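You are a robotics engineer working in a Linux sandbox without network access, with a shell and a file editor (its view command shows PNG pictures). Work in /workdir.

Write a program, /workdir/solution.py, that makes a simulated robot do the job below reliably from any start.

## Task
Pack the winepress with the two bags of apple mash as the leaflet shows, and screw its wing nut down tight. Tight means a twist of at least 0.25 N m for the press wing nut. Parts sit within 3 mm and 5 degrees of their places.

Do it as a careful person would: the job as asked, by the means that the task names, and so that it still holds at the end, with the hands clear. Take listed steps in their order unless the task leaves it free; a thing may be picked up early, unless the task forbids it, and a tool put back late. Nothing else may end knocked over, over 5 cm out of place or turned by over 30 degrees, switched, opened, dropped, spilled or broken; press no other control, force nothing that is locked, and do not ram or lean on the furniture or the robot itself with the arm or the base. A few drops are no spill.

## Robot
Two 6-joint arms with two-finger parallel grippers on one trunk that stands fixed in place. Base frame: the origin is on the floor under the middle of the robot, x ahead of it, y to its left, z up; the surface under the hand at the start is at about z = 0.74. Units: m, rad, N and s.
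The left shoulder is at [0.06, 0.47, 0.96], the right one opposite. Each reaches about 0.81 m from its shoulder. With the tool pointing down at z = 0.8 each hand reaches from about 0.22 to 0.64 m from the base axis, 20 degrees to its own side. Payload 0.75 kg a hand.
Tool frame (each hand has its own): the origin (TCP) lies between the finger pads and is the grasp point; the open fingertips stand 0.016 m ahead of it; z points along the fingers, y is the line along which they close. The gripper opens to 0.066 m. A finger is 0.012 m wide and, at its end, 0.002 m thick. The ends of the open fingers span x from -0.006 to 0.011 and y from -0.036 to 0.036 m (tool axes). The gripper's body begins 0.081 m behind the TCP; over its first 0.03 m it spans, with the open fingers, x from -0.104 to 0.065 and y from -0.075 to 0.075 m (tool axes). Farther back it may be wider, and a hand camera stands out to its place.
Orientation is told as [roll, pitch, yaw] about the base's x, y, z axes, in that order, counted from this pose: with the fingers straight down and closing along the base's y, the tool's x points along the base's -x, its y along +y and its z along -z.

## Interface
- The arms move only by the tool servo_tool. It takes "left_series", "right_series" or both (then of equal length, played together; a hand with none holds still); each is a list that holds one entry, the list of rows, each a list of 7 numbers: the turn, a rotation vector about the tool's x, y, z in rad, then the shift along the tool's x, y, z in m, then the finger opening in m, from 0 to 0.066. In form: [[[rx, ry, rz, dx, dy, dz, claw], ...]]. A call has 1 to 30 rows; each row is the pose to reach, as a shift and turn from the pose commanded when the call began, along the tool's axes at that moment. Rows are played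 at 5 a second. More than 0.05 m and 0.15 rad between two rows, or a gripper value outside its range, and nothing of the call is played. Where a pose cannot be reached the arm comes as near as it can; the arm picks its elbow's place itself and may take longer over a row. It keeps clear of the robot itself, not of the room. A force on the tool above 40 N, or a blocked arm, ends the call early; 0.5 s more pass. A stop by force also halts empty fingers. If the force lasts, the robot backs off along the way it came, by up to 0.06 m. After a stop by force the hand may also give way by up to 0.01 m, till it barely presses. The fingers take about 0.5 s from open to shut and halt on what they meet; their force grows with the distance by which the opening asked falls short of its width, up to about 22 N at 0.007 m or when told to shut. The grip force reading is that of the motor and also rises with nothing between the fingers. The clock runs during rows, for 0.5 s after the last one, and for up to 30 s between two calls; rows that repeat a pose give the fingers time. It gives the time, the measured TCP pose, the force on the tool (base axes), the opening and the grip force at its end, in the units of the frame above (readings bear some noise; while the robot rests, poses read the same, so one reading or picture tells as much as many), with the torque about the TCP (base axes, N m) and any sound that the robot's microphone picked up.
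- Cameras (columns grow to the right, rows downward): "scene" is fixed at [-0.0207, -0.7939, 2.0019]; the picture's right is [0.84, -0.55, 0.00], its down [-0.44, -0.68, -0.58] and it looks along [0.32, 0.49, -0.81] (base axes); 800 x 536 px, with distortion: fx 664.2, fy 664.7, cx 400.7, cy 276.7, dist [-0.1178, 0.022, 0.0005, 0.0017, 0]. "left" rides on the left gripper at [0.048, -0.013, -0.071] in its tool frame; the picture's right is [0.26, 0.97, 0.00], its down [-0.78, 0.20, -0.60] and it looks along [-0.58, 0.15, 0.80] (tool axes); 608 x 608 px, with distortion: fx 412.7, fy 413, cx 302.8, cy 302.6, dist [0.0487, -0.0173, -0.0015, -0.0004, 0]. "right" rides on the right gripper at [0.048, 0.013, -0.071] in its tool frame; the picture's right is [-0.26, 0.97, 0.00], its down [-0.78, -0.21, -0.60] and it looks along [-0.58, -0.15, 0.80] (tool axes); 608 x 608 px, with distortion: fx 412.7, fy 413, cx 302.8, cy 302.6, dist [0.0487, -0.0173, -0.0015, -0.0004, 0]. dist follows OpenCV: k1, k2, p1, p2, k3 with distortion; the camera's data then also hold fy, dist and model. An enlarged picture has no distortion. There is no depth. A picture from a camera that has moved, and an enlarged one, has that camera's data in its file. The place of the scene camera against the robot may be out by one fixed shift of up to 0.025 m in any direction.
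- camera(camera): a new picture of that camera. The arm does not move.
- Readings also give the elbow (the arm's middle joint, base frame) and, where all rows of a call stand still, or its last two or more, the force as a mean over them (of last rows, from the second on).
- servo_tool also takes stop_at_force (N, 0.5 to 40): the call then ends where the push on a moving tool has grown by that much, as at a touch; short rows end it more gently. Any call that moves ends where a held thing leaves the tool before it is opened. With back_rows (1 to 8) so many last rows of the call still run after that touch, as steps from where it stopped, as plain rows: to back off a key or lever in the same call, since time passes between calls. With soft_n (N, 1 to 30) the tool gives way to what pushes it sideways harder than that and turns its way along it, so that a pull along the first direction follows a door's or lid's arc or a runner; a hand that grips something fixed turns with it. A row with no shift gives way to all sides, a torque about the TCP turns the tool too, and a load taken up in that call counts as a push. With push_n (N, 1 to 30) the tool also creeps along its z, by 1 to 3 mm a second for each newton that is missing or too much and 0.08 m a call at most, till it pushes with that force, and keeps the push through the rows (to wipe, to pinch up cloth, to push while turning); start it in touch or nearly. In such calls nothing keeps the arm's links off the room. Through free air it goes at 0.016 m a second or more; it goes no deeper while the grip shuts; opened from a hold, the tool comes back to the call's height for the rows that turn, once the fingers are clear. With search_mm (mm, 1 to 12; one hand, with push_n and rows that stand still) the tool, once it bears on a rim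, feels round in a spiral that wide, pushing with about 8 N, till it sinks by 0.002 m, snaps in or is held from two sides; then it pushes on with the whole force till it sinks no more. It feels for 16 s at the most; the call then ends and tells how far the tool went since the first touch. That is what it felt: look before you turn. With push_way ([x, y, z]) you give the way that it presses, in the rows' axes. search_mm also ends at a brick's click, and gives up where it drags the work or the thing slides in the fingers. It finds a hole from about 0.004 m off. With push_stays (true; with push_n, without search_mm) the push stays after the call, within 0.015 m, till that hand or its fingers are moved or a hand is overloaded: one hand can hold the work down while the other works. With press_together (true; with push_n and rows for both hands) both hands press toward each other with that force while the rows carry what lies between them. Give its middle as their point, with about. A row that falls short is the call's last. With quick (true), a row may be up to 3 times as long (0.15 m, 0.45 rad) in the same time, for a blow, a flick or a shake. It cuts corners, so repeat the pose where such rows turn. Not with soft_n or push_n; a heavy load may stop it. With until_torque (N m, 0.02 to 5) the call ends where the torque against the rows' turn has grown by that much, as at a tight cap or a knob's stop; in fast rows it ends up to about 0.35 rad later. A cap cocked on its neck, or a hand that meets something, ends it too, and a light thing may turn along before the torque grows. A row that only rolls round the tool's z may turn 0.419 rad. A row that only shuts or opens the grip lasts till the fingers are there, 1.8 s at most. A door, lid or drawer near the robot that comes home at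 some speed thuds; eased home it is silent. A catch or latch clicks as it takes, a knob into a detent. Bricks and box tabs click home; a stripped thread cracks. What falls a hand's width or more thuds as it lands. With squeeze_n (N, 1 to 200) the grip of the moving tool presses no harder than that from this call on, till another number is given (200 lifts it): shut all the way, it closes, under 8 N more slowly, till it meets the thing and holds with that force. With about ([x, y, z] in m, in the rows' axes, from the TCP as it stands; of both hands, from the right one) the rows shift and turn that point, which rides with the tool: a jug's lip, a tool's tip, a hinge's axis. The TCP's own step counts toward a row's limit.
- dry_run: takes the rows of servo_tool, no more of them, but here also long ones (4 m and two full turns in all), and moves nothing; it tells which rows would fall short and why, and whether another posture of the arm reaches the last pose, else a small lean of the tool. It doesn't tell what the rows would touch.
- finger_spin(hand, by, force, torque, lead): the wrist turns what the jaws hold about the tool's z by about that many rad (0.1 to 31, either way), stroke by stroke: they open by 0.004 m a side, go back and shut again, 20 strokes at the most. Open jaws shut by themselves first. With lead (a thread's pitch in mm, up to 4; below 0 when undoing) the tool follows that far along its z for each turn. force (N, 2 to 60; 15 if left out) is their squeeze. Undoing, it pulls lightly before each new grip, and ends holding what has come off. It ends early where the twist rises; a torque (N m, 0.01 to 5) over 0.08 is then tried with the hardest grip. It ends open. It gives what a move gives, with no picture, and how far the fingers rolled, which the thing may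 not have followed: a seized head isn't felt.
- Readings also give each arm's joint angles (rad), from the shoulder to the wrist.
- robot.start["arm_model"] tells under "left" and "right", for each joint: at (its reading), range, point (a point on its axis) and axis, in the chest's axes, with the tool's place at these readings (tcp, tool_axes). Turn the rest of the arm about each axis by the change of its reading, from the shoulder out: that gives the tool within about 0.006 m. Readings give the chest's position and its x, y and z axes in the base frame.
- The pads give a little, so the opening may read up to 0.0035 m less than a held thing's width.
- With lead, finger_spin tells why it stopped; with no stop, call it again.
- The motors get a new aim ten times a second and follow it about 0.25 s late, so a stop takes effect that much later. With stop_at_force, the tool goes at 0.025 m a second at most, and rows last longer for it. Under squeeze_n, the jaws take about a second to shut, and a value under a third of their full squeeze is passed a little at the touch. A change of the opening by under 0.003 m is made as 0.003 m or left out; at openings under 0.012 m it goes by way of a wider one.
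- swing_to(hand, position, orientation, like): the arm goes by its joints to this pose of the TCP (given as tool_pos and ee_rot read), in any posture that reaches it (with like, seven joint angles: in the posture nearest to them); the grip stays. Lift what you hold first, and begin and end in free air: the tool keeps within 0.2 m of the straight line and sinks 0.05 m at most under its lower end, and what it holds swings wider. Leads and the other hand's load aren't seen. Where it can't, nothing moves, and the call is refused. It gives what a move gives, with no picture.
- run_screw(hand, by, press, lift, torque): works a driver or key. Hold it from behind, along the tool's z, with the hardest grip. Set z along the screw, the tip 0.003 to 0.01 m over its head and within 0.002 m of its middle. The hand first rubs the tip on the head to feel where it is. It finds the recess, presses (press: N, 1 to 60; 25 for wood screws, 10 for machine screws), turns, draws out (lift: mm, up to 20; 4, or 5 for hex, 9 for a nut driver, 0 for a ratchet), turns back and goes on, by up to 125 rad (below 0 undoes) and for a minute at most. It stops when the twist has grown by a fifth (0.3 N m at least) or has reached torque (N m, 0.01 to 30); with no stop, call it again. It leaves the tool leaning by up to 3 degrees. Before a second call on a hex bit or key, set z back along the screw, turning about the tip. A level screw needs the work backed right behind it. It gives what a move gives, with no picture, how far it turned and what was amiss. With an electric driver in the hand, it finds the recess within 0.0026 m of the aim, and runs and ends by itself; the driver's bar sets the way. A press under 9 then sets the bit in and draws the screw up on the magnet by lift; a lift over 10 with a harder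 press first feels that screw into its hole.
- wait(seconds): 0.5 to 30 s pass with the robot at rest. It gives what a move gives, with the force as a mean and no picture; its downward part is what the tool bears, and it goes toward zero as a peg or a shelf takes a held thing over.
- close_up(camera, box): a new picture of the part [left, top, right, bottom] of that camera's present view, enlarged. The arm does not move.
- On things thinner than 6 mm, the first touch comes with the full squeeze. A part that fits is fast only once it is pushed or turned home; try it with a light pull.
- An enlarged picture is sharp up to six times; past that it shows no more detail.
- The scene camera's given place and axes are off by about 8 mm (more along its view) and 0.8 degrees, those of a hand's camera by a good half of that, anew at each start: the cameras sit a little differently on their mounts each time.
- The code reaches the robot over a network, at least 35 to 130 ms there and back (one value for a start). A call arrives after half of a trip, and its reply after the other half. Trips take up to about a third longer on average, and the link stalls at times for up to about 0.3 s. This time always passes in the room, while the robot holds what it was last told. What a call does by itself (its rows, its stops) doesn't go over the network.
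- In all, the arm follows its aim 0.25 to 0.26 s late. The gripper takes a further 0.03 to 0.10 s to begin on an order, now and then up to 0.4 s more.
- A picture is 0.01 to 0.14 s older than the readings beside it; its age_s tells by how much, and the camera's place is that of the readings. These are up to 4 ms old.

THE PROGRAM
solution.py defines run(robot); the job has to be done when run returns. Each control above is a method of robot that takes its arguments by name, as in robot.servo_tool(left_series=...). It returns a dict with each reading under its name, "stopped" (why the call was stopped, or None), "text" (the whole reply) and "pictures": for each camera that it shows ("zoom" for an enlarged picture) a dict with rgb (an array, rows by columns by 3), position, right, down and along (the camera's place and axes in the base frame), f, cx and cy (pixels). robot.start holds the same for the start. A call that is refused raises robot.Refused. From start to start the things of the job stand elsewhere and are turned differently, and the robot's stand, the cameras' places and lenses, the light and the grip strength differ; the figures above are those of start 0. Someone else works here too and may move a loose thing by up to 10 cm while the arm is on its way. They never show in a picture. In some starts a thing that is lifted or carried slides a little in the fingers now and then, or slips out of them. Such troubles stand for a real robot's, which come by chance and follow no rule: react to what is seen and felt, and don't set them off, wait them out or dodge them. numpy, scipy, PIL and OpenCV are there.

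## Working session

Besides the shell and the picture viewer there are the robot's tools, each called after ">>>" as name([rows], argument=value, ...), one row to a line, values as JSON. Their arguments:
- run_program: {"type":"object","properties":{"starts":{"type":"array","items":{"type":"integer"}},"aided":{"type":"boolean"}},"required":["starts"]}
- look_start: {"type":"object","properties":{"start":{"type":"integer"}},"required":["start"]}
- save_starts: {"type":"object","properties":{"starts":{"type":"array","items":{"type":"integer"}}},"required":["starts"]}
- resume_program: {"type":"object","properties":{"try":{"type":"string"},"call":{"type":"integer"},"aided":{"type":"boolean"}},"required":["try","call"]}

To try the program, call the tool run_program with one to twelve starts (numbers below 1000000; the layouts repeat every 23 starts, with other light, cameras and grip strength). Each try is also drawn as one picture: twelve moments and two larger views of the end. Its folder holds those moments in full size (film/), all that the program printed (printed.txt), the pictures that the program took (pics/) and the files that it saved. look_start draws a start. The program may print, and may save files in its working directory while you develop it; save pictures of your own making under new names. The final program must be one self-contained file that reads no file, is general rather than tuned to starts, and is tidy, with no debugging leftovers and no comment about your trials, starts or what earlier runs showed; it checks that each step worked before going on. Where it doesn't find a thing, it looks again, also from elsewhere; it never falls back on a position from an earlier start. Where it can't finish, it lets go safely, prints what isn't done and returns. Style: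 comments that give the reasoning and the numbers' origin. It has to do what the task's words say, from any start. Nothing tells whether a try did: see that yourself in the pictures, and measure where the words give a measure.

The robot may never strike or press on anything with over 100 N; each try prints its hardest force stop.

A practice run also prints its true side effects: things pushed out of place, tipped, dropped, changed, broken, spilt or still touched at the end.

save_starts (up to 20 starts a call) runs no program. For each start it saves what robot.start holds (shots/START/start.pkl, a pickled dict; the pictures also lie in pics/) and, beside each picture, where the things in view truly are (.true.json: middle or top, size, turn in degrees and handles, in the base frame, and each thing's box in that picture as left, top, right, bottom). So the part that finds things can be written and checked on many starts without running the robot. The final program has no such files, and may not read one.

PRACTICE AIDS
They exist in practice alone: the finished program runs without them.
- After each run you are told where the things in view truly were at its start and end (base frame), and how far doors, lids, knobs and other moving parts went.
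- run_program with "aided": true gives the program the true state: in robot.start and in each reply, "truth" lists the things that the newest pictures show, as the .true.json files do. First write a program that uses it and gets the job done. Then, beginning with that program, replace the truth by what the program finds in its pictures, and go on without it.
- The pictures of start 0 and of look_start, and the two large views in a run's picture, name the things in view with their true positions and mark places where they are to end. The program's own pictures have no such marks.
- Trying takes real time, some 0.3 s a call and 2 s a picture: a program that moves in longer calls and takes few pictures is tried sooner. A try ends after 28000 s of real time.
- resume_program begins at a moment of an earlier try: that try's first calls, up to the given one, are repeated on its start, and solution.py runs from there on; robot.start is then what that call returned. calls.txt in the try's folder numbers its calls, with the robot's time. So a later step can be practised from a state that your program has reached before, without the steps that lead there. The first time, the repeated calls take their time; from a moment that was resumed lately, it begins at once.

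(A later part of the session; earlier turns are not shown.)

```bash
cd /workdir && ls -la . src dev tools && wc -l src/* && cat src/10_math.py src/20_solid.py src/25_parts.py
```

```text
.:
total 88
drwxr-xr-x 10 agent agent  4096 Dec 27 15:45 .
drwxr-xr-x 22 root  root   4096 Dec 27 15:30 ..
drwxr-xr-x  2 agent agent  4096 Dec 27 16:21 dev
drwxr-xr-x  2 agent agent  4096 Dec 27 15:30 pics
drwxr-xr-x 22 agent agent  4096 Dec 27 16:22 runs
drwxr-xr-x 22 agent agent  4096 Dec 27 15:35 shots
-rw-r--r--  1 agent agent 43782 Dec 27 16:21 solution.py
drwxr-xr-x  2 agent agent  4096 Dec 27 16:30 src
drwxr-xr-x  3 agent agent  4096 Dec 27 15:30 start0
drwxr-xr-x  2 agent agent  4096 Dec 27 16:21 tools
drwxr-xr-x  2 agent agent  4096 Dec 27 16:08 v

dev:
total 104572
drwxr-xr-x  2 agent agent      4096 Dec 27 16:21 .
drwxr-xr-x 10 agent agent      4096 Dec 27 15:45 ..
-rw-r--r--  1 agent agent      1548 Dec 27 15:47 armfit.py
-rw-r--r--  1 agent agent      4326 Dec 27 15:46 ba.py
-rw-r--r--  1 agent agent      1773 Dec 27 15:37 base0.py
-rw-r--r--  1 agent agent      1177 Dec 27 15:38 cam0.py
-rw-r--r--  1 agent agent   2128572 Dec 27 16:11 colours.pkl
-rw-r--r--  1 agent agent       296 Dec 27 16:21 env.py
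-rw-r--r--  1 agent agent       830 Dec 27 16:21 exp_tuck.py
-rw-r--r--  1 agent agent      2670 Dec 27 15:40 kin0.py
-rw-r--r--  1 agent agent     13132 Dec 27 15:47 par1.pkl
-rw-r--r--  1 agent agent     13132 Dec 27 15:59 par2.pkl
-rw-r--r--  1 agent agent       942 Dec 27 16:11 presses.pkl
-rw-r--r--  1 agent agent      3362 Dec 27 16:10 scenecams.pkl
-rw-r--r--  1 agent agent      4877 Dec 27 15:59 shapes_p.py
-rw-r--r--  1 agent agent      1966 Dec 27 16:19 util.py
-rw-r--r--  1 agent agent 104856982 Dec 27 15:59 views2.pkl

src:
total 92
drwxr-xr-x  2 agent agent  4096 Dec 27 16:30 .
drwxr-xr-x 10 agent agent  4096 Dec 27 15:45 ..
-rw-r--r--  1 agent agent  2018 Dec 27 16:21 10_math.py
-rw-r--r--  1 agent agent  5713 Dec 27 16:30 20_solid.py
-rw-r--r--  1 agent agent  4615 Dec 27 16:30 25_parts.py
-rw-r--r--  1 agent agent  5121 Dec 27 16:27 35_view.py
-rw-r--r--  1 agent agent 11482 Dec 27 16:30 40_fit.py
-rw-r--r--  1 agent agent  5474 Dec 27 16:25 45_search.py
-rw-r--r--  1 agent agent 11990 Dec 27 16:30 50_arm.py
-rw-r--r--  1 agent agent  4916 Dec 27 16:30 55_kinds.py
-rw-r--r--  1 agent agent  6187 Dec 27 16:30 60_room.py
-rw-r--r--  1 agent agent  7884 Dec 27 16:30 65_plan.py

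tools:
total 20
drwxr-xr-x  2 agent agent 4096 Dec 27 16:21 .
drwxr-xr-x 10 agent agent 4096 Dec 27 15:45 ..
-rw-r--r--  1 agent agent  235 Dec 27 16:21 build.py
-rw-r--r--  1 agent agent  429 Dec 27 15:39 crops.py
-rw-r--r--  1 agent agent  584 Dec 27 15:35 mont.py
   84 src/10_math.py
  114 src/20_solid.py
   85 src/25_parts.py
   96 src/35_view.py
  201 src/40_fit.py
   88 src/45_search.py
  222 src/50_arm.py
   90 src/55_kinds.py
  105 src/60_room.py
  148 src/65_plan.py
 1233 total
from functools import lru_cache

import cv2
import numpy as np
from scipy import ndimage
from scipy.optimize import least_squares
from scipy.spatial.transform import Rotation

MM = 1e-3
DEG = np.pi / 180
TABLE = 0.74                        # height of the work top, from the task sheet
UP = np.array([0.0, 0.0, 1.0])


# ---------------------------------------------------------------- poses (4 x 4 matrices)

def turn(vector):
    return cv2.Rodrigues(np.asarray(vector, float))[0]


def turn_of(rot):
    return Rotation.from_matrix(rot).as_rotvec()


def about(axis, angle):
    """Rotations about x, y or z (axis 0, 1, 2) for an array of angles."""
    out, i, j = np.zeros(np.shape(angle) + (3, 3)), (axis + 1) % 3, (axis + 2) % 3
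    out[..., axis, axis] = 1
    out[..., i, i] = out[..., j, j] = np.cos(angle)
    out[..., j, i], out[..., i, j] = np.sin(angle), -np.sin(angle)
    return out


def pose(at=(0, 0, 0), rot=np.eye(3)):
    out = np.zeros(np.shape(at)[:-1] + (4, 4))
    out[..., :3, :3], out[..., :3, 3], out[..., 3, 3] = rot, at, 1
    return out


def flat(x=0.0, y=0.0, z=0.0, yaw=0.0):
    return pose((x, y, z), about(2, yaw))


def inv(t):
    return pose(-t[:3, :3].T @ t[:3, 3], t[:3, :3].T)


def apply(t, points):
    return np.asarray(points) @ t[:3, :3].T + t[:3, 3]


def step(six):
    """The pose for a shift (first three numbers) and a rotation vector (last three)."""
    return pose(six[:3], turn(six[3:]))


def step_of(t):
    return np.r_[t[:3, 3], turn_of(t[:3, :3])]


def shifted(t, by):
    return pose(t[..., :3, 3] + by, t[..., :3, :3])


def yaw_of(t):
    return np.arctan2(t[1, 0] - t[0, 1], t[0, 0] + t[1, 1])


def wrap(angle, period=2 * np.pi):
    return (angle + period / 2) % period - period / 2


def norm(v):
    return np.linalg.norm(v, axis=-1)


def unit(v):
    return v / np.maximum(norm(v), 1e-12)[..., None]


def square(axes):
    """The rotation nearest to three rounded axes."""
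    u, _, v = np.linalg.svd(np.array(axes, float).T)
    return u @ v


# ---------------------------------------------------------------- solids

GREEN, RED, WOOD, BROWN, CLOTH, BLACK, PAPER, OTHER = range(8)


class Shape:
    """A union of convex pieces. A piece is (colour, rings): polygons in mm with equally many
    corners, joined one to the next and closed at both ends."""

    def __init__(self, pieces):
        corners, edges, sides, planes, owner, self.pieces = [], [], [], [], [], []
        for index, (_, rings) in enumerate(pieces):
            rings = np.array(rings, float) * MM
            count, size = rings.shape[:2]
            ids = np.arange(count * size).reshape(count, size)
            points = rings.reshape(-1, 3)
            faces = [list(ids[0])[::-1], list(ids[-1])]
            faces += [[ids[r, k], ids[r, (k + 1) % size], ids[r + 1, (k + 1) % size], ids[r + 1, k]]
                      for r in range(count - 1) for k in range(size)]
            first, base, own, shared = sum(map(len, planes)), sum(map(len, corners)), [], {}
            for number, face in enumerate(faces):
                middle = points[face].mean(0)
                spokes = points[face] - middle
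                normal = unit(np.cross(spokes, np.roll(spokes, -1, 0)).sum(0))
                normal = normal if normal @ (middle - points.mean(0)) > 0 else -normal
                own.append([*normal, normal @ middle])
                for a, b in zip(face, face[1:] + face[:1]):
                    shared.setdefault((min(a, b), max(a, b)), []).append(first + number)
            edges += [(base + a, base + b) for a, b in shared]
            sides += list(shared.values())
            owner += [index] * len(shared)
            corners.append(points)
            planes.append(np.array(own))
            self.pieces.append(points)
        self.colour = np.array([colour for colour, _ in pieces])
        self.corners, self.planes = np.vstack(corners), np.vstack(planes)
        self.edges, self.sides, self.owner = np.array(edges), np.array(sides), np.array(owner)
        self.middles = np.array([(p.min(0) + p.max(0)) / 2 for p in corners])
        self.radii = np.array([norm(p - m).max() for p, m in zip(corners, self.middles)])
        self.middle = (self.corners.min(0) + self.corners.max(0)) / 2
        self.half = self.corners.max(0) - self.middle
        self.radius = norm(self.corners - self.middle).max()
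        self.piece_planes, self.firsts = planes, np.cumsum([0] + [len(p) for p in planes[:-1]])

    def distance(self, points):
        """A lower bound of each point's distance from the shape; below zero inside it."""
        beyond = points @ self.planes[:, :3].T.astype(np.float32) - self.planes[:, 3].astype(np.float32)
        return np.maximum.reduceat(beyond, self.firsts, axis=1).min(1)

    @lru_cache
    def cloud(self, spacing):
        """Points on the corners, edges and faces, about `spacing` apart."""
        points = [self.corners] + [np.linspace(a, b, int(norm(b - a) / spacing) + 2) for a, b in self.corners[self.edges]]
        for corners, planes in zip(self.pieces, self.piece_planes):
            grid = np.stack(np.meshgrid(*map(np.arange, corners.min(0), corners.max(0), [spacing] * 3)), -1).reshape(-1, 3)
            beyond = grid @ planes[:, :3].T - planes[:, 3]
            skin = (beyond.max(1) < 1e-6) & (beyond.max(1) > -spacing)
            points.append((grid - beyond.max(1)[:, None] * planes[beyond.argmax(1), :3])[skin])
        points = np.vstack(points)
        first = np.unique(np.round(points / spacing), axis=0, return_index=True)[1]
        return points[np.union1d(first, np.arange(len(self.corners) if len(self.corners) < 50 else 0))]

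    def cast(self, origin, rays):
        """Distance, piece and face normal at which each unit ray first meets the shape."""
        depth, piece = np.full(len(rays), np.inf), np.zeros(len(rays), int)
        normal = np.zeros((len(rays), 3))
        to = self.middles - origin
        near = (rays @ to.T) ** 2 > (to ** 2).sum(1) - self.radii ** 2
        for index in np.flatnonzero(near.any(0)):
            which, planes = np.flatnonzero(near[:, index]), self.piece_planes[index]
            slope = rays[which] @ planes[:, :3].T
            reach = (planes[:, 3] - planes[:, :3] @ origin) / np.where(slope == 0, 1e-12, slope)
            enter = np.where(slope < 0, reach, -np.inf)
            leave = np.where(slope >= 0, reach, np.inf).min(1)
            face, first = enter.argmax(1), enter.max(1)
            hit = (first < leave) & (first > 0) & (first < depth[which])
            which = which[hit]
            depth[which], piece[which], normal[which] = first[hit], index, planes[face[hit], :3]
        return depth, piece, normal


def prism(outline, low, high):
    return [[(x, y, z) for x, y in outline] for z in (low, high)]


def box(x0, x1, y0, y1, z0, z1):
    return prism([(x0, y0), (x1, y0), (x1, y1), (x0, y1)], z0, z1)


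def arc(radius, start, end, count):
    return [(radius * np.cos(a), radius * np.sin(a)) for a in np.linspace(start, end, count)]


def lathe(profile, count, x=0.0, y=0.0):
    """A round piece about an upright axis; profile lists (radius, height)."""
    return [[(x + u, y + v, z) for u, v in arc(r, 0, 2 * np.pi, count + 1)[:-1]] for r, z in profile]


def hoop(inner, outer, low, high, start, end, count):
    cuts = np.linspace(start, end, count + 1)
    return [prism(arc(outer, a, b, 2) + arc(inner, b, a, 2), low, high)
            for a, b in zip(cuts, cuts[1:])]


def turned(rings, vector):
    return np.array(rings, float) @ turn(vector).T


def segment(radius, cut, count):
    """The part of a circle beyond the line x = cut."""
    half = np.arccos(cut / radius)
    return arc(radius, -half, half, count)


# ---------------------------------------------------------------- the things (mm, measured in pictures)

def press_shape():
    """Origin on the table under the spindle, the spout towards -x, the rib along y."""
    rib = [[(-2, y, 55), (2, y, 55), (2, y, 68), (0, y, 72), (-2, y, 68)] for y in (-80, 80)]
    pieces = [(RED, lathe([(86.5, 52), (86.5, 55)], 24)),
              (RED, lathe([(55, 55), (55, 60.5), (52.2, 64)], 40)), (RED, rib),
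              (BLACK, lathe([(6.8, 64), (6.8, 223), (4.8, 225)], 16))]
    pieces += [(RED, rings) for rings in hoop(85, 90, 55, 70, 0, 2 * np.pi, 48)]
    leg = [box(88.4, 100, -8.2, 8.2, 5.5, 0)[0], box(52, 74, -8.2, 8.2, 52, 0)[0]]
    for angle in (0, 120 * DEG, -120 * DEG):
        pieces += [(RED, turned(rings, (0, 0, angle))) for rings in (box(85, 121.6, -12.3, 12.3, 0, 5.5), leg)]
    return Shape(pieces + [(RED, box(-118, -89, -7, 7, 50, 60))])


def bag_shape():
    """As for all half-round parts: origin under the middle of the arc, which bulges along x."""
    levels = ((46.5, 12, 0), (50.7, 9.5, 6), (50.7, 9.7, 61), (49, 11, 65.5), (44, 15, 68))
    return Shape([(CLOTH, [[(x, y, z) for x, y in segment(r, cut, 15)] for r, cut, z in levels])])


def basket_shape():
    pieces = [(WOOD, turned(box(57.3, 64.9, -9.2, 9.2, 0, 90), (0, 0, a))) for a in STAVES]
    for low, high in ((15.8, 30.5), (72, 87)):
        pieces += [(RED, rings) for rings in hoop(66, 67.2, low, high, -85.9 * DEG, 85.9 * DEG, 16)]
    return Shape(pieces + [(RED, lathe([(6.9, 70.5), (6.9, 90.5)], 16, SOCKET[0], side * SOCKET[1]))
                           for side in (1, -1)])


def board_shape():
    wing = [(2, 8.8)] + arc(54.8, 9.2 * DEG, 87.9 * DEG, 9)
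    outlines = wing, [(x, -y) for x, y in wing], [(8.5, 8.8), (8.5, -8.8)] + arc(54.8, -9.2 * DEG, 9.2 * DEG, 3)
    return Shape([(BROWN, prism(outline, 0, 13.8)) for outline in outlines]
                 + [(BROWN, box(19.3, 37, -38.8, 38.8, 13.8, 30))])


def pin_shape():
    """Origin under the head, which is wide along x; the two prongs hang below."""
    head = [(-15.8, 0), (15.8, 0), (15.8, 16.5), (12.3, 20), (-12.3, 20), (-15.8, 16.5)]
    return Shape([(BLACK, [[(x, y, z) for x, z in head] for y in (-3.6, 3.6)])]
                 + [(BLACK, lathe([(2.5, -24), (2.5, 0)], 12, side * SOCKET[0], 0)) for side in (1, -1)])


def nut_shape():
    """Origin under the flange, the wings along x."""
    pieces = [lathe([(34, 0), (34, 3.9), (15.7, 7.4)], 32), lathe([(15.7, 7.4), (15.7, 32.8)], 24)]
    for profile in ([(5.4, 10), (5.4, 47.5)], [(5.4, 46.5), (8.4, 52.5), (7.1, 57.5), (3.5, 61)]):
        pieces += [turned(lathe(profile, 12), (0, side * np.pi / 2, 0)) + (0, 0, 25.3) for side in (1, -1)]
    return Shape([(BLACK, rings) for rings in pieces])


def finger_pieces(side, fat=0.0):
    """In the tool's axes, with the gripping face at y = 0, and fatter all round if asked."""
    levels = ((-1.3, 8.7, 0, 1.7, 14), (-15.3, 16.3, 3.9, 19.5, -25), (-25, 22, 6, 24, -52))
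    rings = np.array([box(x0 - fat, x1 + fat, y0 - fat, y1 + fat, z + fat, 0)[0]
                      for x0, x1, y0, y1, z in levels]) * (1, side, 1)
    return [(BLACK, rings[:2]), (BLACK, rings[1:]), (BLACK, np.array(box(-25, 31, 6, 24, -74, -42)) * (1, side, 1))]


def palm_shape(side):
    """Rail, motor, the housing behind the hand and the hand camera on its stalk."""
    boxes = ((-21, 21, -75, 75, -100, -74), (-39, 22, -30, 30, -165, -86), (-114, -39, -26, 26, -142, -96),
             (21, 65, -13 * side - 13, -13 * side + 13, -96, -73))
    return Shape([(BLACK, box(*b)) for b in boxes])


@lru_cache
def limb_shape(length):
    return Shape([(BLACK, lathe([(38, -25), (38, length / MM + 25)], 8))])


STAVES = np.linspace(-75.1, 75.1, 8) * DEG
SOCKET = (10.6, 75.5)
PRESS, BAG, BASKET, BOARD, PIN, NUT = (press_shape(), bag_shape(), basket_shape(), board_shape(),
                                       pin_shape(), nut_shape())
BLOCK = Shape([(WOOD, box(-42.5, 42.5, -12, 12, 0, 22))])
HOLDER = Shape([(WOOD, box(-50, 50, -26, 26, 0, 30))])
HOLES = [flat(x * MM, 0, 30 * MM, np.pi / 2) for x in (26, -26)]      # where the pins stand in their holder
FINGERS, FAT_FINGERS = ({side: Shape(finger_pieces(side, fat)) for side in (1, -1)} for fat in (0.0, 1.2))
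FINGER_TIPS = {side: Shape(finger_pieces(side)[:1]) for side in (1, -1)}
# An A3 sheet that leans back by 30 degrees, in strips so that its slope shows in the height map.
LEAFLET = Shape([(PAPER, [box(x, 151, -210, 210, z, z)[0] for x, z in ((0.577 * low, low), (0.577 * low + 25, low + 43))])
                 for low in range(0, 257, 43)])
```

```bash
cd /workdir && cat src/35_view.py src/40_fit.py
```

```text
# ---------------------------------------------------------------- pictures

def colour_table():
    """The chance of each colour class for every RGB value, in steps of 4. Each class has its
    usual log(R/G) and log(G/B), and how common it is, at five levels of log brightness."""
    levels = (3.0, 4.0, 4.7, 5.3, 5.55)
    palette = {GREEN: ((-.17, -.17, -.17, -.10, -.06), (.33, .32, .27, .19, .13), (.1, .6, 2., 2., 1.), 0.75),
               RED: ((1.85, 1.5, 1.05, .65, .6), (.15, .28, .21, .10, .10), (2., 2., 2., .3, .0), 3.0),
               WOOD: ((.50, .39, .31, .14, .04), (.80, .68, .53, .34, .15), (.3, .7, 1., 1.5, 1.5), 1.1),
               BROWN: ((.68, .52, .42, .26, .18), (.85, .69, .57, .44, .35), (.3, 1., 1.2, .4, .1), 1.1),
               CLOTH: ((.18, .14, .11, .08, .03), (.45, .36, .29, .19, .06), (.0, .1, .7, 1.5, 1.5), 1.0),
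               PAPER: ((.08, .08, .07, .05, .01), (.08, .08, .08, .05, .01), (.0, .0, .3, 1.2, 1.2), 1.0),
               BLACK: ((.10, .08, .05, .04, .02), (.13, .09, .05, .02, .01), (1.5, 1.5, .7, .1, .1), 1.0)}
    logs = np.log(np.indices((64, 64, 64), np.float32) * 4 + 9.5)
    bright = logs.mean(0)
    spread = np.interp(bright, levels, (0.16, 0.09, 0.065, 0.05, 0.04))
    density = np.full((64, 64, 64, OTHER + 1), 2e-3, np.float32)
    for colour, (red, yellow, common, wider) in palette.items():
        red, yellow, common = (np.interp(bright, levels, row) for row in (red, yellow, common))
        miss = ((logs[0] - logs[1] - red) / wider) ** 2 + ((logs[1] - logs[2] - yellow) / 1.25) ** 2
        density[..., colour] += common * np.exp(-0.5 * miss / spread ** 2)
    return density / density.sum(-1, keepdims=True)


COLOURS = colour_table()
# Pale wood, brown wood, cloth and paper shade into one another, and black iron shines white in
# places. So a pixel of one class (row) counts in part for another (column).
ALIKE = np.eye(OTHER + 1, dtype=np.float32)
ALIKE[WOOD, BROWN] = ALIKE[BROWN, WOOD] = 0.7
ALIKE[WOOD, CLOTH] = ALIKE[CLOTH, WOOD] = ALIKE[CLOTH, PAPER] = ALIKE[PAPER, CLOTH] = 0.6
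ALIKE[PAPER, BLACK] = ALIKE[PAPER, WOOD] = ALIKE[BLACK, PAPER] = 0.4


def colour_chances(rgb):
    index = rgb.astype(np.uint8) >> 2
    return COLOURS[index[..., 0], index[..., 1], index[..., 2]]


class View:
    """One picture, freed of lens distortion, and the camera that took it."""

    def __init__(self, picture, camera):
        self.focal, self.centre = picture["f"], np.array([picture["cx"], picture["cy"]])
        self.camera, self.gain = camera, 1.0        # gain: pixels to a millimetre where it matters
        self.blockers, self.riders = [], []         # parts of the robot in the room, and on the camera
        rgb = np.asarray(picture["rgb"], np.uint8)
        self.size = np.array(rgb.shape[1::-1])
        if picture.get("dist") is not None:
            lens, plain = (np.array([[self.focal, 0, self.centre[0]], [0, fy, self.centre[1]], [0, 0, 1]])
                           for fy in (picture.get("fy", self.focal), self.focal))
            maps = cv2.initUndistortRectifyMap(lens, np.array(picture["dist"], float), None, plain,
                                               tuple(self.size), cv2.CV_32FC1)
            rgb = cv2.remap(rgb, *maps, cv2.INTER_CUBIC, borderMode=cv2.BORDER_REPLICATE)
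        self.rgb = cv2.GaussianBlur(rgb.astype(np.float32), (0, 0), 0.7)

    @property
    def hiders(self):
        return self.blockers + [Body(b.shape, self.camera.pose @ b.pose) for b in self.riders]

    def flatten(self, seen):
        return seen[..., :2] / np.maximum(seen[..., 2:], 1e-3) * self.focal + self.centre

    def project(self, points):
        return self.flatten(apply(inv(self.camera.pose), points))

    def rays(self, pixels):
        plane = (np.asarray(pixels, float) - self.centre) / self.focal
        return unit(np.concatenate([plane, np.ones_like(plane[..., :1])], -1)) @ self.camera.pose[:3, :3].T

    def on_level(self, pixels, height):
        origin, rays = self.camera.pose[:3, 3], self.rays(pixels)
        return origin + rays * (height - origin[2]) / np.minimum(rays[..., 2:], -1e-3)

    def grid(self, stride):
        return np.stack(np.meshgrid(*(np.arange(0, n, stride) for n in self.size)), -1)

    def inside(self, pixels, margin=0):
        return ((pixels >= margin) & (pixels <= self.size - 1 - margin)).all(-1)


def stated_pose(picture):
    return pose(picture["position"], square([picture[k] for k in ("right", "down", "along")]))


def stitched(whole, tiles, camera):
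    """One view at twice the size, with enlarged pictures of the same camera pasted in."""
    view = View(whole, camera)
    view.rgb = cv2.resize(view.rgb, None, fx=2, fy=2, interpolation=cv2.INTER_LINEAR)
    view.focal, view.centre, view.size = 2 * view.focal, 2 * view.centre + 0.5, 2 * view.size
    for tile in (View(picture, camera) for picture in tiles):
        scale = view.focal / tile.focal
        cv2.warpAffine(tile.rgb, np.c_[scale * np.eye(2), view.centre - scale * tile.centre], tuple(view.size),
                       view.rgb, borderMode=cv2.BORDER_TRANSPARENT)
    return view


# ---------------------------------------------------------------- fitting models to pictures

class Node:
    """A pose that pictures can correct. `guess` and `spread` (three shifts in m and three turns
    in rad, along the room's axes) say what is known beforehand; without a spread it is held fixed."""

    def __init__(self, at, spread=None):
        self.expect(at, spread)

    def expect(self, at, spread=None):
        self.pose, self.guess, self.cov = at.copy(), at.copy(), np.zeros((6, 6))
        self.spread = None if spread is None else np.array(spread, float)


class Body(Node):
    """A shape at a pose. `rough` is how far the real surface departs from the model; a body
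    without it only hides what lies behind it."""

    def __init__(self, shape, at, spread=None, rough=None):
        super().__init__(at, spread)
        self.shape, self.rough = shape, rough


def trace(bodies, origin, rays):
    """What each ray meets first: distance, body (-1: the table or the room), piece, colour, normal."""
    with np.errstate(divide="ignore"):
        depth = np.where(rays[:, 2] < -0.02, (TABLE - origin[2]) / rays[:, 2], 9.0)
    body, piece = np.full(len(rays), -1), np.zeros(len(rays), int)
    colour, normal = np.where(depth < 9, GREEN, OTHER), np.tile(UP, (len(rays), 1))
    for index, b in enumerate(bodies):
        to = apply(b.pose, b.shape.middle) - origin
        near = np.flatnonzero((rays @ to) ** 2 > to @ to - b.shape.radius ** 2)
        if len(near):
            d, p, n = b.shape.cast(apply(inv(b.pose), origin), rays[near] @ b.pose[:3, :3])
            hit = d < depth[near]
            near = near[hit]
            depth[near], body[near], piece[near] = d[hit], index, p[hit]
            colour[near], normal[near] = b.shape.colour[p[hit]], n[hit] @ b.pose[:3, :3].T
    return depth, body, piece, colour, normal


class Lines:
    """Short search lines across the edges of the bodies that one view should show, each with
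    the best few places at which the picture has such an edge."""

    def __init__(self, view, bodies, reach, spacing=7.0):
        self.view, self.bodies, self.reach = view, bodies, reach
        found = [self.sample(i, b, spacing) for i, b in enumerate(bodies) if b.rough]
        self.body, self.edge, self.share, self.point, self.pixel, self.normal, self.range, piece = (
            np.concatenate(column) for column in zip(*found))
        origin = view.camera.pose[:3, 3]
        a, b = (trace(bodies, origin, view.rays(self.pixel + side * self.normal)) for side in (-1.2, 1.2))
        # An edge shows if its own piece lies on one side of it, nothing hides the other side,
        # and the two sides differ in colour, slope or distance.
        slack = 1.5 * MM + 6 * self.range / view.focal
        own = [(s[1] == self.body) & (s[2] == piece) & (abs(s[0] - self.range) < 2 * slack) for s in (a, b)]
        free = np.minimum(a[0], b[0]) > self.range - slack
        differ = (a[3] != b[3]) | ((a[4] * b[4]).sum(1) < 0.85) | (abs(a[0] - b[0]) > 2 * slack)
        folds = (a[3] == CLOTH) & (b[3] == CLOTH)
        keep = (own[0] | own[1]) & free & differ & ~folds
        for name in ("body", "edge", "share", "point", "pixel", "normal", "range"):
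            setattr(self, name, getattr(self, name)[keep])
        self.colours = np.c_[a[3], b[3]][keep]
        rough = np.array([body.rough or 0 for body in bodies])
        self.noise = np.hypot(0.6, rough[self.body] * view.focal / self.range)
        self.offset, self.score = self.search(int(reach))

    def sample(self, index, body, spacing):
        shape, view = body.shape, self.view
        to_camera = inv(view.camera.pose) @ body.pose
        eye = inv(to_camera)[:3, 3]
        front = (shape.planes[:, :3] @ eye > shape.planes[:, 3])[shape.sides]
        crease = np.prod(shape.planes[shape.sides, :3], axis=1).sum(1) < 0.85
        ends = apply(to_camera, shape.corners)[shape.edges]
        edge = np.flatnonzero(((front[:, 0] != front[:, 1]) | (front.all(1) & crease))
                              & (ends[:, :, 2].min(1) > 0.02))
        span = np.diff(view.flatten(ends[edge]), axis=1)[:, 0]
        count = np.minimum(np.floor(norm(span) / spacing + 0.7), 150).astype(int)
        which = np.repeat(np.arange(len(edge)), count)
        share = (np.arange(len(which)) - (np.cumsum(count) - count)[which] + 0.5) / count[which]
        edge, tips = edge[which], shape.corners[shape.edges[edge[which]]]
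        point = tips[:, 0] + share[:, None] * (tips[:, 1] - tips[:, 0])
        seen = apply(to_camera, point)
        pixel = view.flatten(seen)
        columns = (np.full(len(edge), index), edge, share, point, pixel,
                   unit(span[which, ::-1] * (1, -1)), norm(seen), shape.owner[edge])
        return [column[view.inside(pixel, 5)] for column in columns]

    def search(self, reach, keep=4):
        if not len(self.pixel):
            return np.zeros((0, keep)), np.zeros((0, keep))
        along = np.arange(-reach - 4, reach + 5)
        grid = (self.pixel[:, None] + along[:, None] * self.normal[:, None]).astype(np.float32)
        aside = (1.5 * self.normal[:, None, ::-1] * (1, -1)).astype(np.float32)
        rgb = sum(cv2.remap(self.view.rgb, grid + k * aside, None, cv2.INTER_LINEAR,
                            borderMode=cv2.BORDER_REPLICATE) for k in (-1, 0, 1)) / 3
        chance = colour_chances(rgb) @ ALIKE ** 2
        rows = np.arange(len(rgb))
        a, b = (chance[rows, :, self.colours[:, k]] for k in (0, 1))
        # Behind a body there may be anything, so the table's side need only differ from the body.
        loose = np.isin(self.colours, (GREEN, OTHER))
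        a, b = (np.where(loose[:, k, None], np.maximum(x, 0.5 * (1 - y)), x)
                for k, x, y in ((0, a, b), (1, b, a)))
        before, after = (ndimage.uniform_filter1d(x, 2, axis=1) for x in (a, b))
        fits = np.sqrt(np.maximum(before[:, 2:-6] * after[:, 7:-1], 0))
        slope = norm(rgb[:, 2:] - rgb[:, :-2])
        left, mid, right = slope[:, 2:-4], slope[:, 3:-3], slope[:, 4:-2]
        contrast = mid / (rgb[:, 4:-4].mean(2) + 40)
        score = contrast ** 2 / (contrast ** 2 + 0.15 ** 2) * (fits + 0.02)
        score *= (mid >= left) & (mid > right)
        score *= np.where(self.colours[:, :1] == self.colours[:, 1:], 0.5, 1.0)
        offset = along[4:-4] + 0.5 * (right - left) / np.maximum(2 * mid - left - right, 1e-6)
        best = np.argsort(-score, axis=1)[:, :keep]
        return offset[rows[:, None], best], score[rows[:, None], best]

    def measure(self, blur):
        """Per line: the miss in pixels, its weight, and its slopes against camera and body."""
        view = self.view
        frames = np.array([inv(view.camera.pose) @ b.pose for b in self.bodies])[self.body]
        seen = np.einsum("nij,nj->ni", frames[:, :3, :3], self.point) + frames[:, :3, 3]
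        now = ((view.flatten(seen) - self.pixel) * self.normal).sum(1)
        width = np.hypot(blur, 1.5 * self.noise)
        miss = self.offset - now[:, None]
        chance = self.score * np.exp(-0.5 * (miss / width[:, None]) ** 2)
        total = chance.sum(1)
        self.match = total / (total + 0.08)
        self.miss = (chance * miss).sum(1) / (total + 1e-12)
        pull = np.c_[self.normal, -(self.normal * seen[:, :2]).sum(1) / seen[:, 2]] * view.focal / seen[:, 2:]
        in_body = np.einsum("ni,nij->nj", pull, frames[:, :3, :3])
        # Neighbouring lines share their errors, so about six of them count as one.
        weight = self.match / (6 * (self.noise ** 2 + 0.25 * blur ** 2))
        return (self.miss, weight, np.c_[-pull, np.cross(pull, seen)],
                np.c_[in_body, np.cross(self.point, in_body)])


def fit(views, bodies, reaches=(12, 5)):
    """Correct the free cameras and bodies together so that the models' edges lie on the pictures'.
    Each round searches `reach` mm to both sides and narrows its choice step by step."""
    nodes = [n for n in dict.fromkeys([v.camera for v in views] + bodies) if n.spread is not None]
    slot = {n: slice(6 * k, 6 * k + 6) for k, n in enumerate(nodes)}
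    for reach in reaches:
        every = [Lines(v, bodies + v.hiders, max(reach * v.gain, 3)) for v in views]
        for share in np.geomspace(1 / 2, 1 / 8, 6):
            hessian, gradient = np.zeros((6 * len(nodes),) * 2), np.zeros(6 * len(nodes))
            for lines in every:
                miss, weight, by_camera, by_body = lines.measure(max(share * lines.reach, 0.6))
                slopes = np.zeros((len(miss), 6 * len(nodes)))
                if lines.view.camera in slot:
                    slopes[:, slot[lines.view.camera]] = by_camera
                for index, body in enumerate(lines.bodies):
                    if body in slot:
                        slopes[lines.body == index, slot[body]] = by_body[lines.body == index]
                hessian += slopes.T @ (slopes * weight[:, None])
                gradient += slopes.T @ (weight * miss)
            for n in nodes:
                n.information = hessian[slot[n], slot[n]].copy()
                root = np.kron(np.eye(2), n.pose[:3, :3]) / n.spread[:, None]
                hessian[slot[n], slot[n]] += root.T @ root
                gradient[slot[n]] += root.T @ root @ step_of(inv(n.pose) @ n.guess)
            cov = np.linalg.inv(hessian)
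            for n in nodes:
                n.pose, n.cov = n.pose @ step(cov[slot[n]] @ gradient), cov[slot[n], slot[n]]
    for lines in every:
        lines.measure(max(0.4 * lines.view.gain, 0.8))
    return every


def support(every, body):
    """How many lines should show the body, and the share of them that found their edge."""
    match = np.concatenate([lines.match[lines.body == lines.bodies.index(body)]
                            for lines in every if body in lines.bodies])
    return len(match), (match > 0.5).mean() if len(match) else 0.0


def align(view, bodies, angle, roll):
    """Turn the camera by up to `angle` (and `roll` about its axis) to where the colours of the
    picture best match those of the bodies: a start for fit() that needs no nearby edges."""
    stride = 6
    grid = view.grid(stride)
    small = cv2.blur(view.rgb, (3, 3))[::stride, ::stride]
    chance = colour_chances(small) @ ALIKE
    hidden = trace(view.hiders, view.camera.pose[:3, 3], view.rays(grid.reshape(-1, 2)))[1] >= 0
    chance[hidden.reshape(small.shape[:2])] = 0.4
    chance = np.pad(cv2.GaussianBlur(chance, (0, 0), 0.7), ((1, 1), (1, 1), (0, 0)), constant_values=0.4)
    for scale in (1.0, 0.3):
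        rays = view.rays(grid.reshape(-1, 2))
        _, body, _, colour, _ = trace(bodies, view.camera.pose[:3, 3], rays)
        near = ndimage.binary_dilation((body >= 0).reshape(small.shape[:2]), iterations=2).ravel()
        use = np.flatnonzero(near & (colour != OTHER))
        if not len(use):
            return
        use = use[::1 + len(use) // 1200]
        local = (rays[use] @ view.camera.pose[:3, :3]).astype(np.float32)
        tilts = np.linspace(-1, 1, 13) * angle * scale
        turns = np.stack(np.meshgrid(tilts, tilts, np.linspace(-1, 1, 5) * roll * scale), -1).reshape(-1, 3)
        cell = view.flatten(local @ Rotation.from_rotvec(turns).as_matrix().astype(np.float32)) / stride
        u, v = (np.clip(cell[..., k] + 1.5, 0, chance.shape[1 - k] - 1).astype(int) for k in (0, 1))
        best = chance[v, u, colour[use]].mean(1).argmax()
        view.camera.pose = view.camera.pose @ pose(rot=turn(turns[best]))
```

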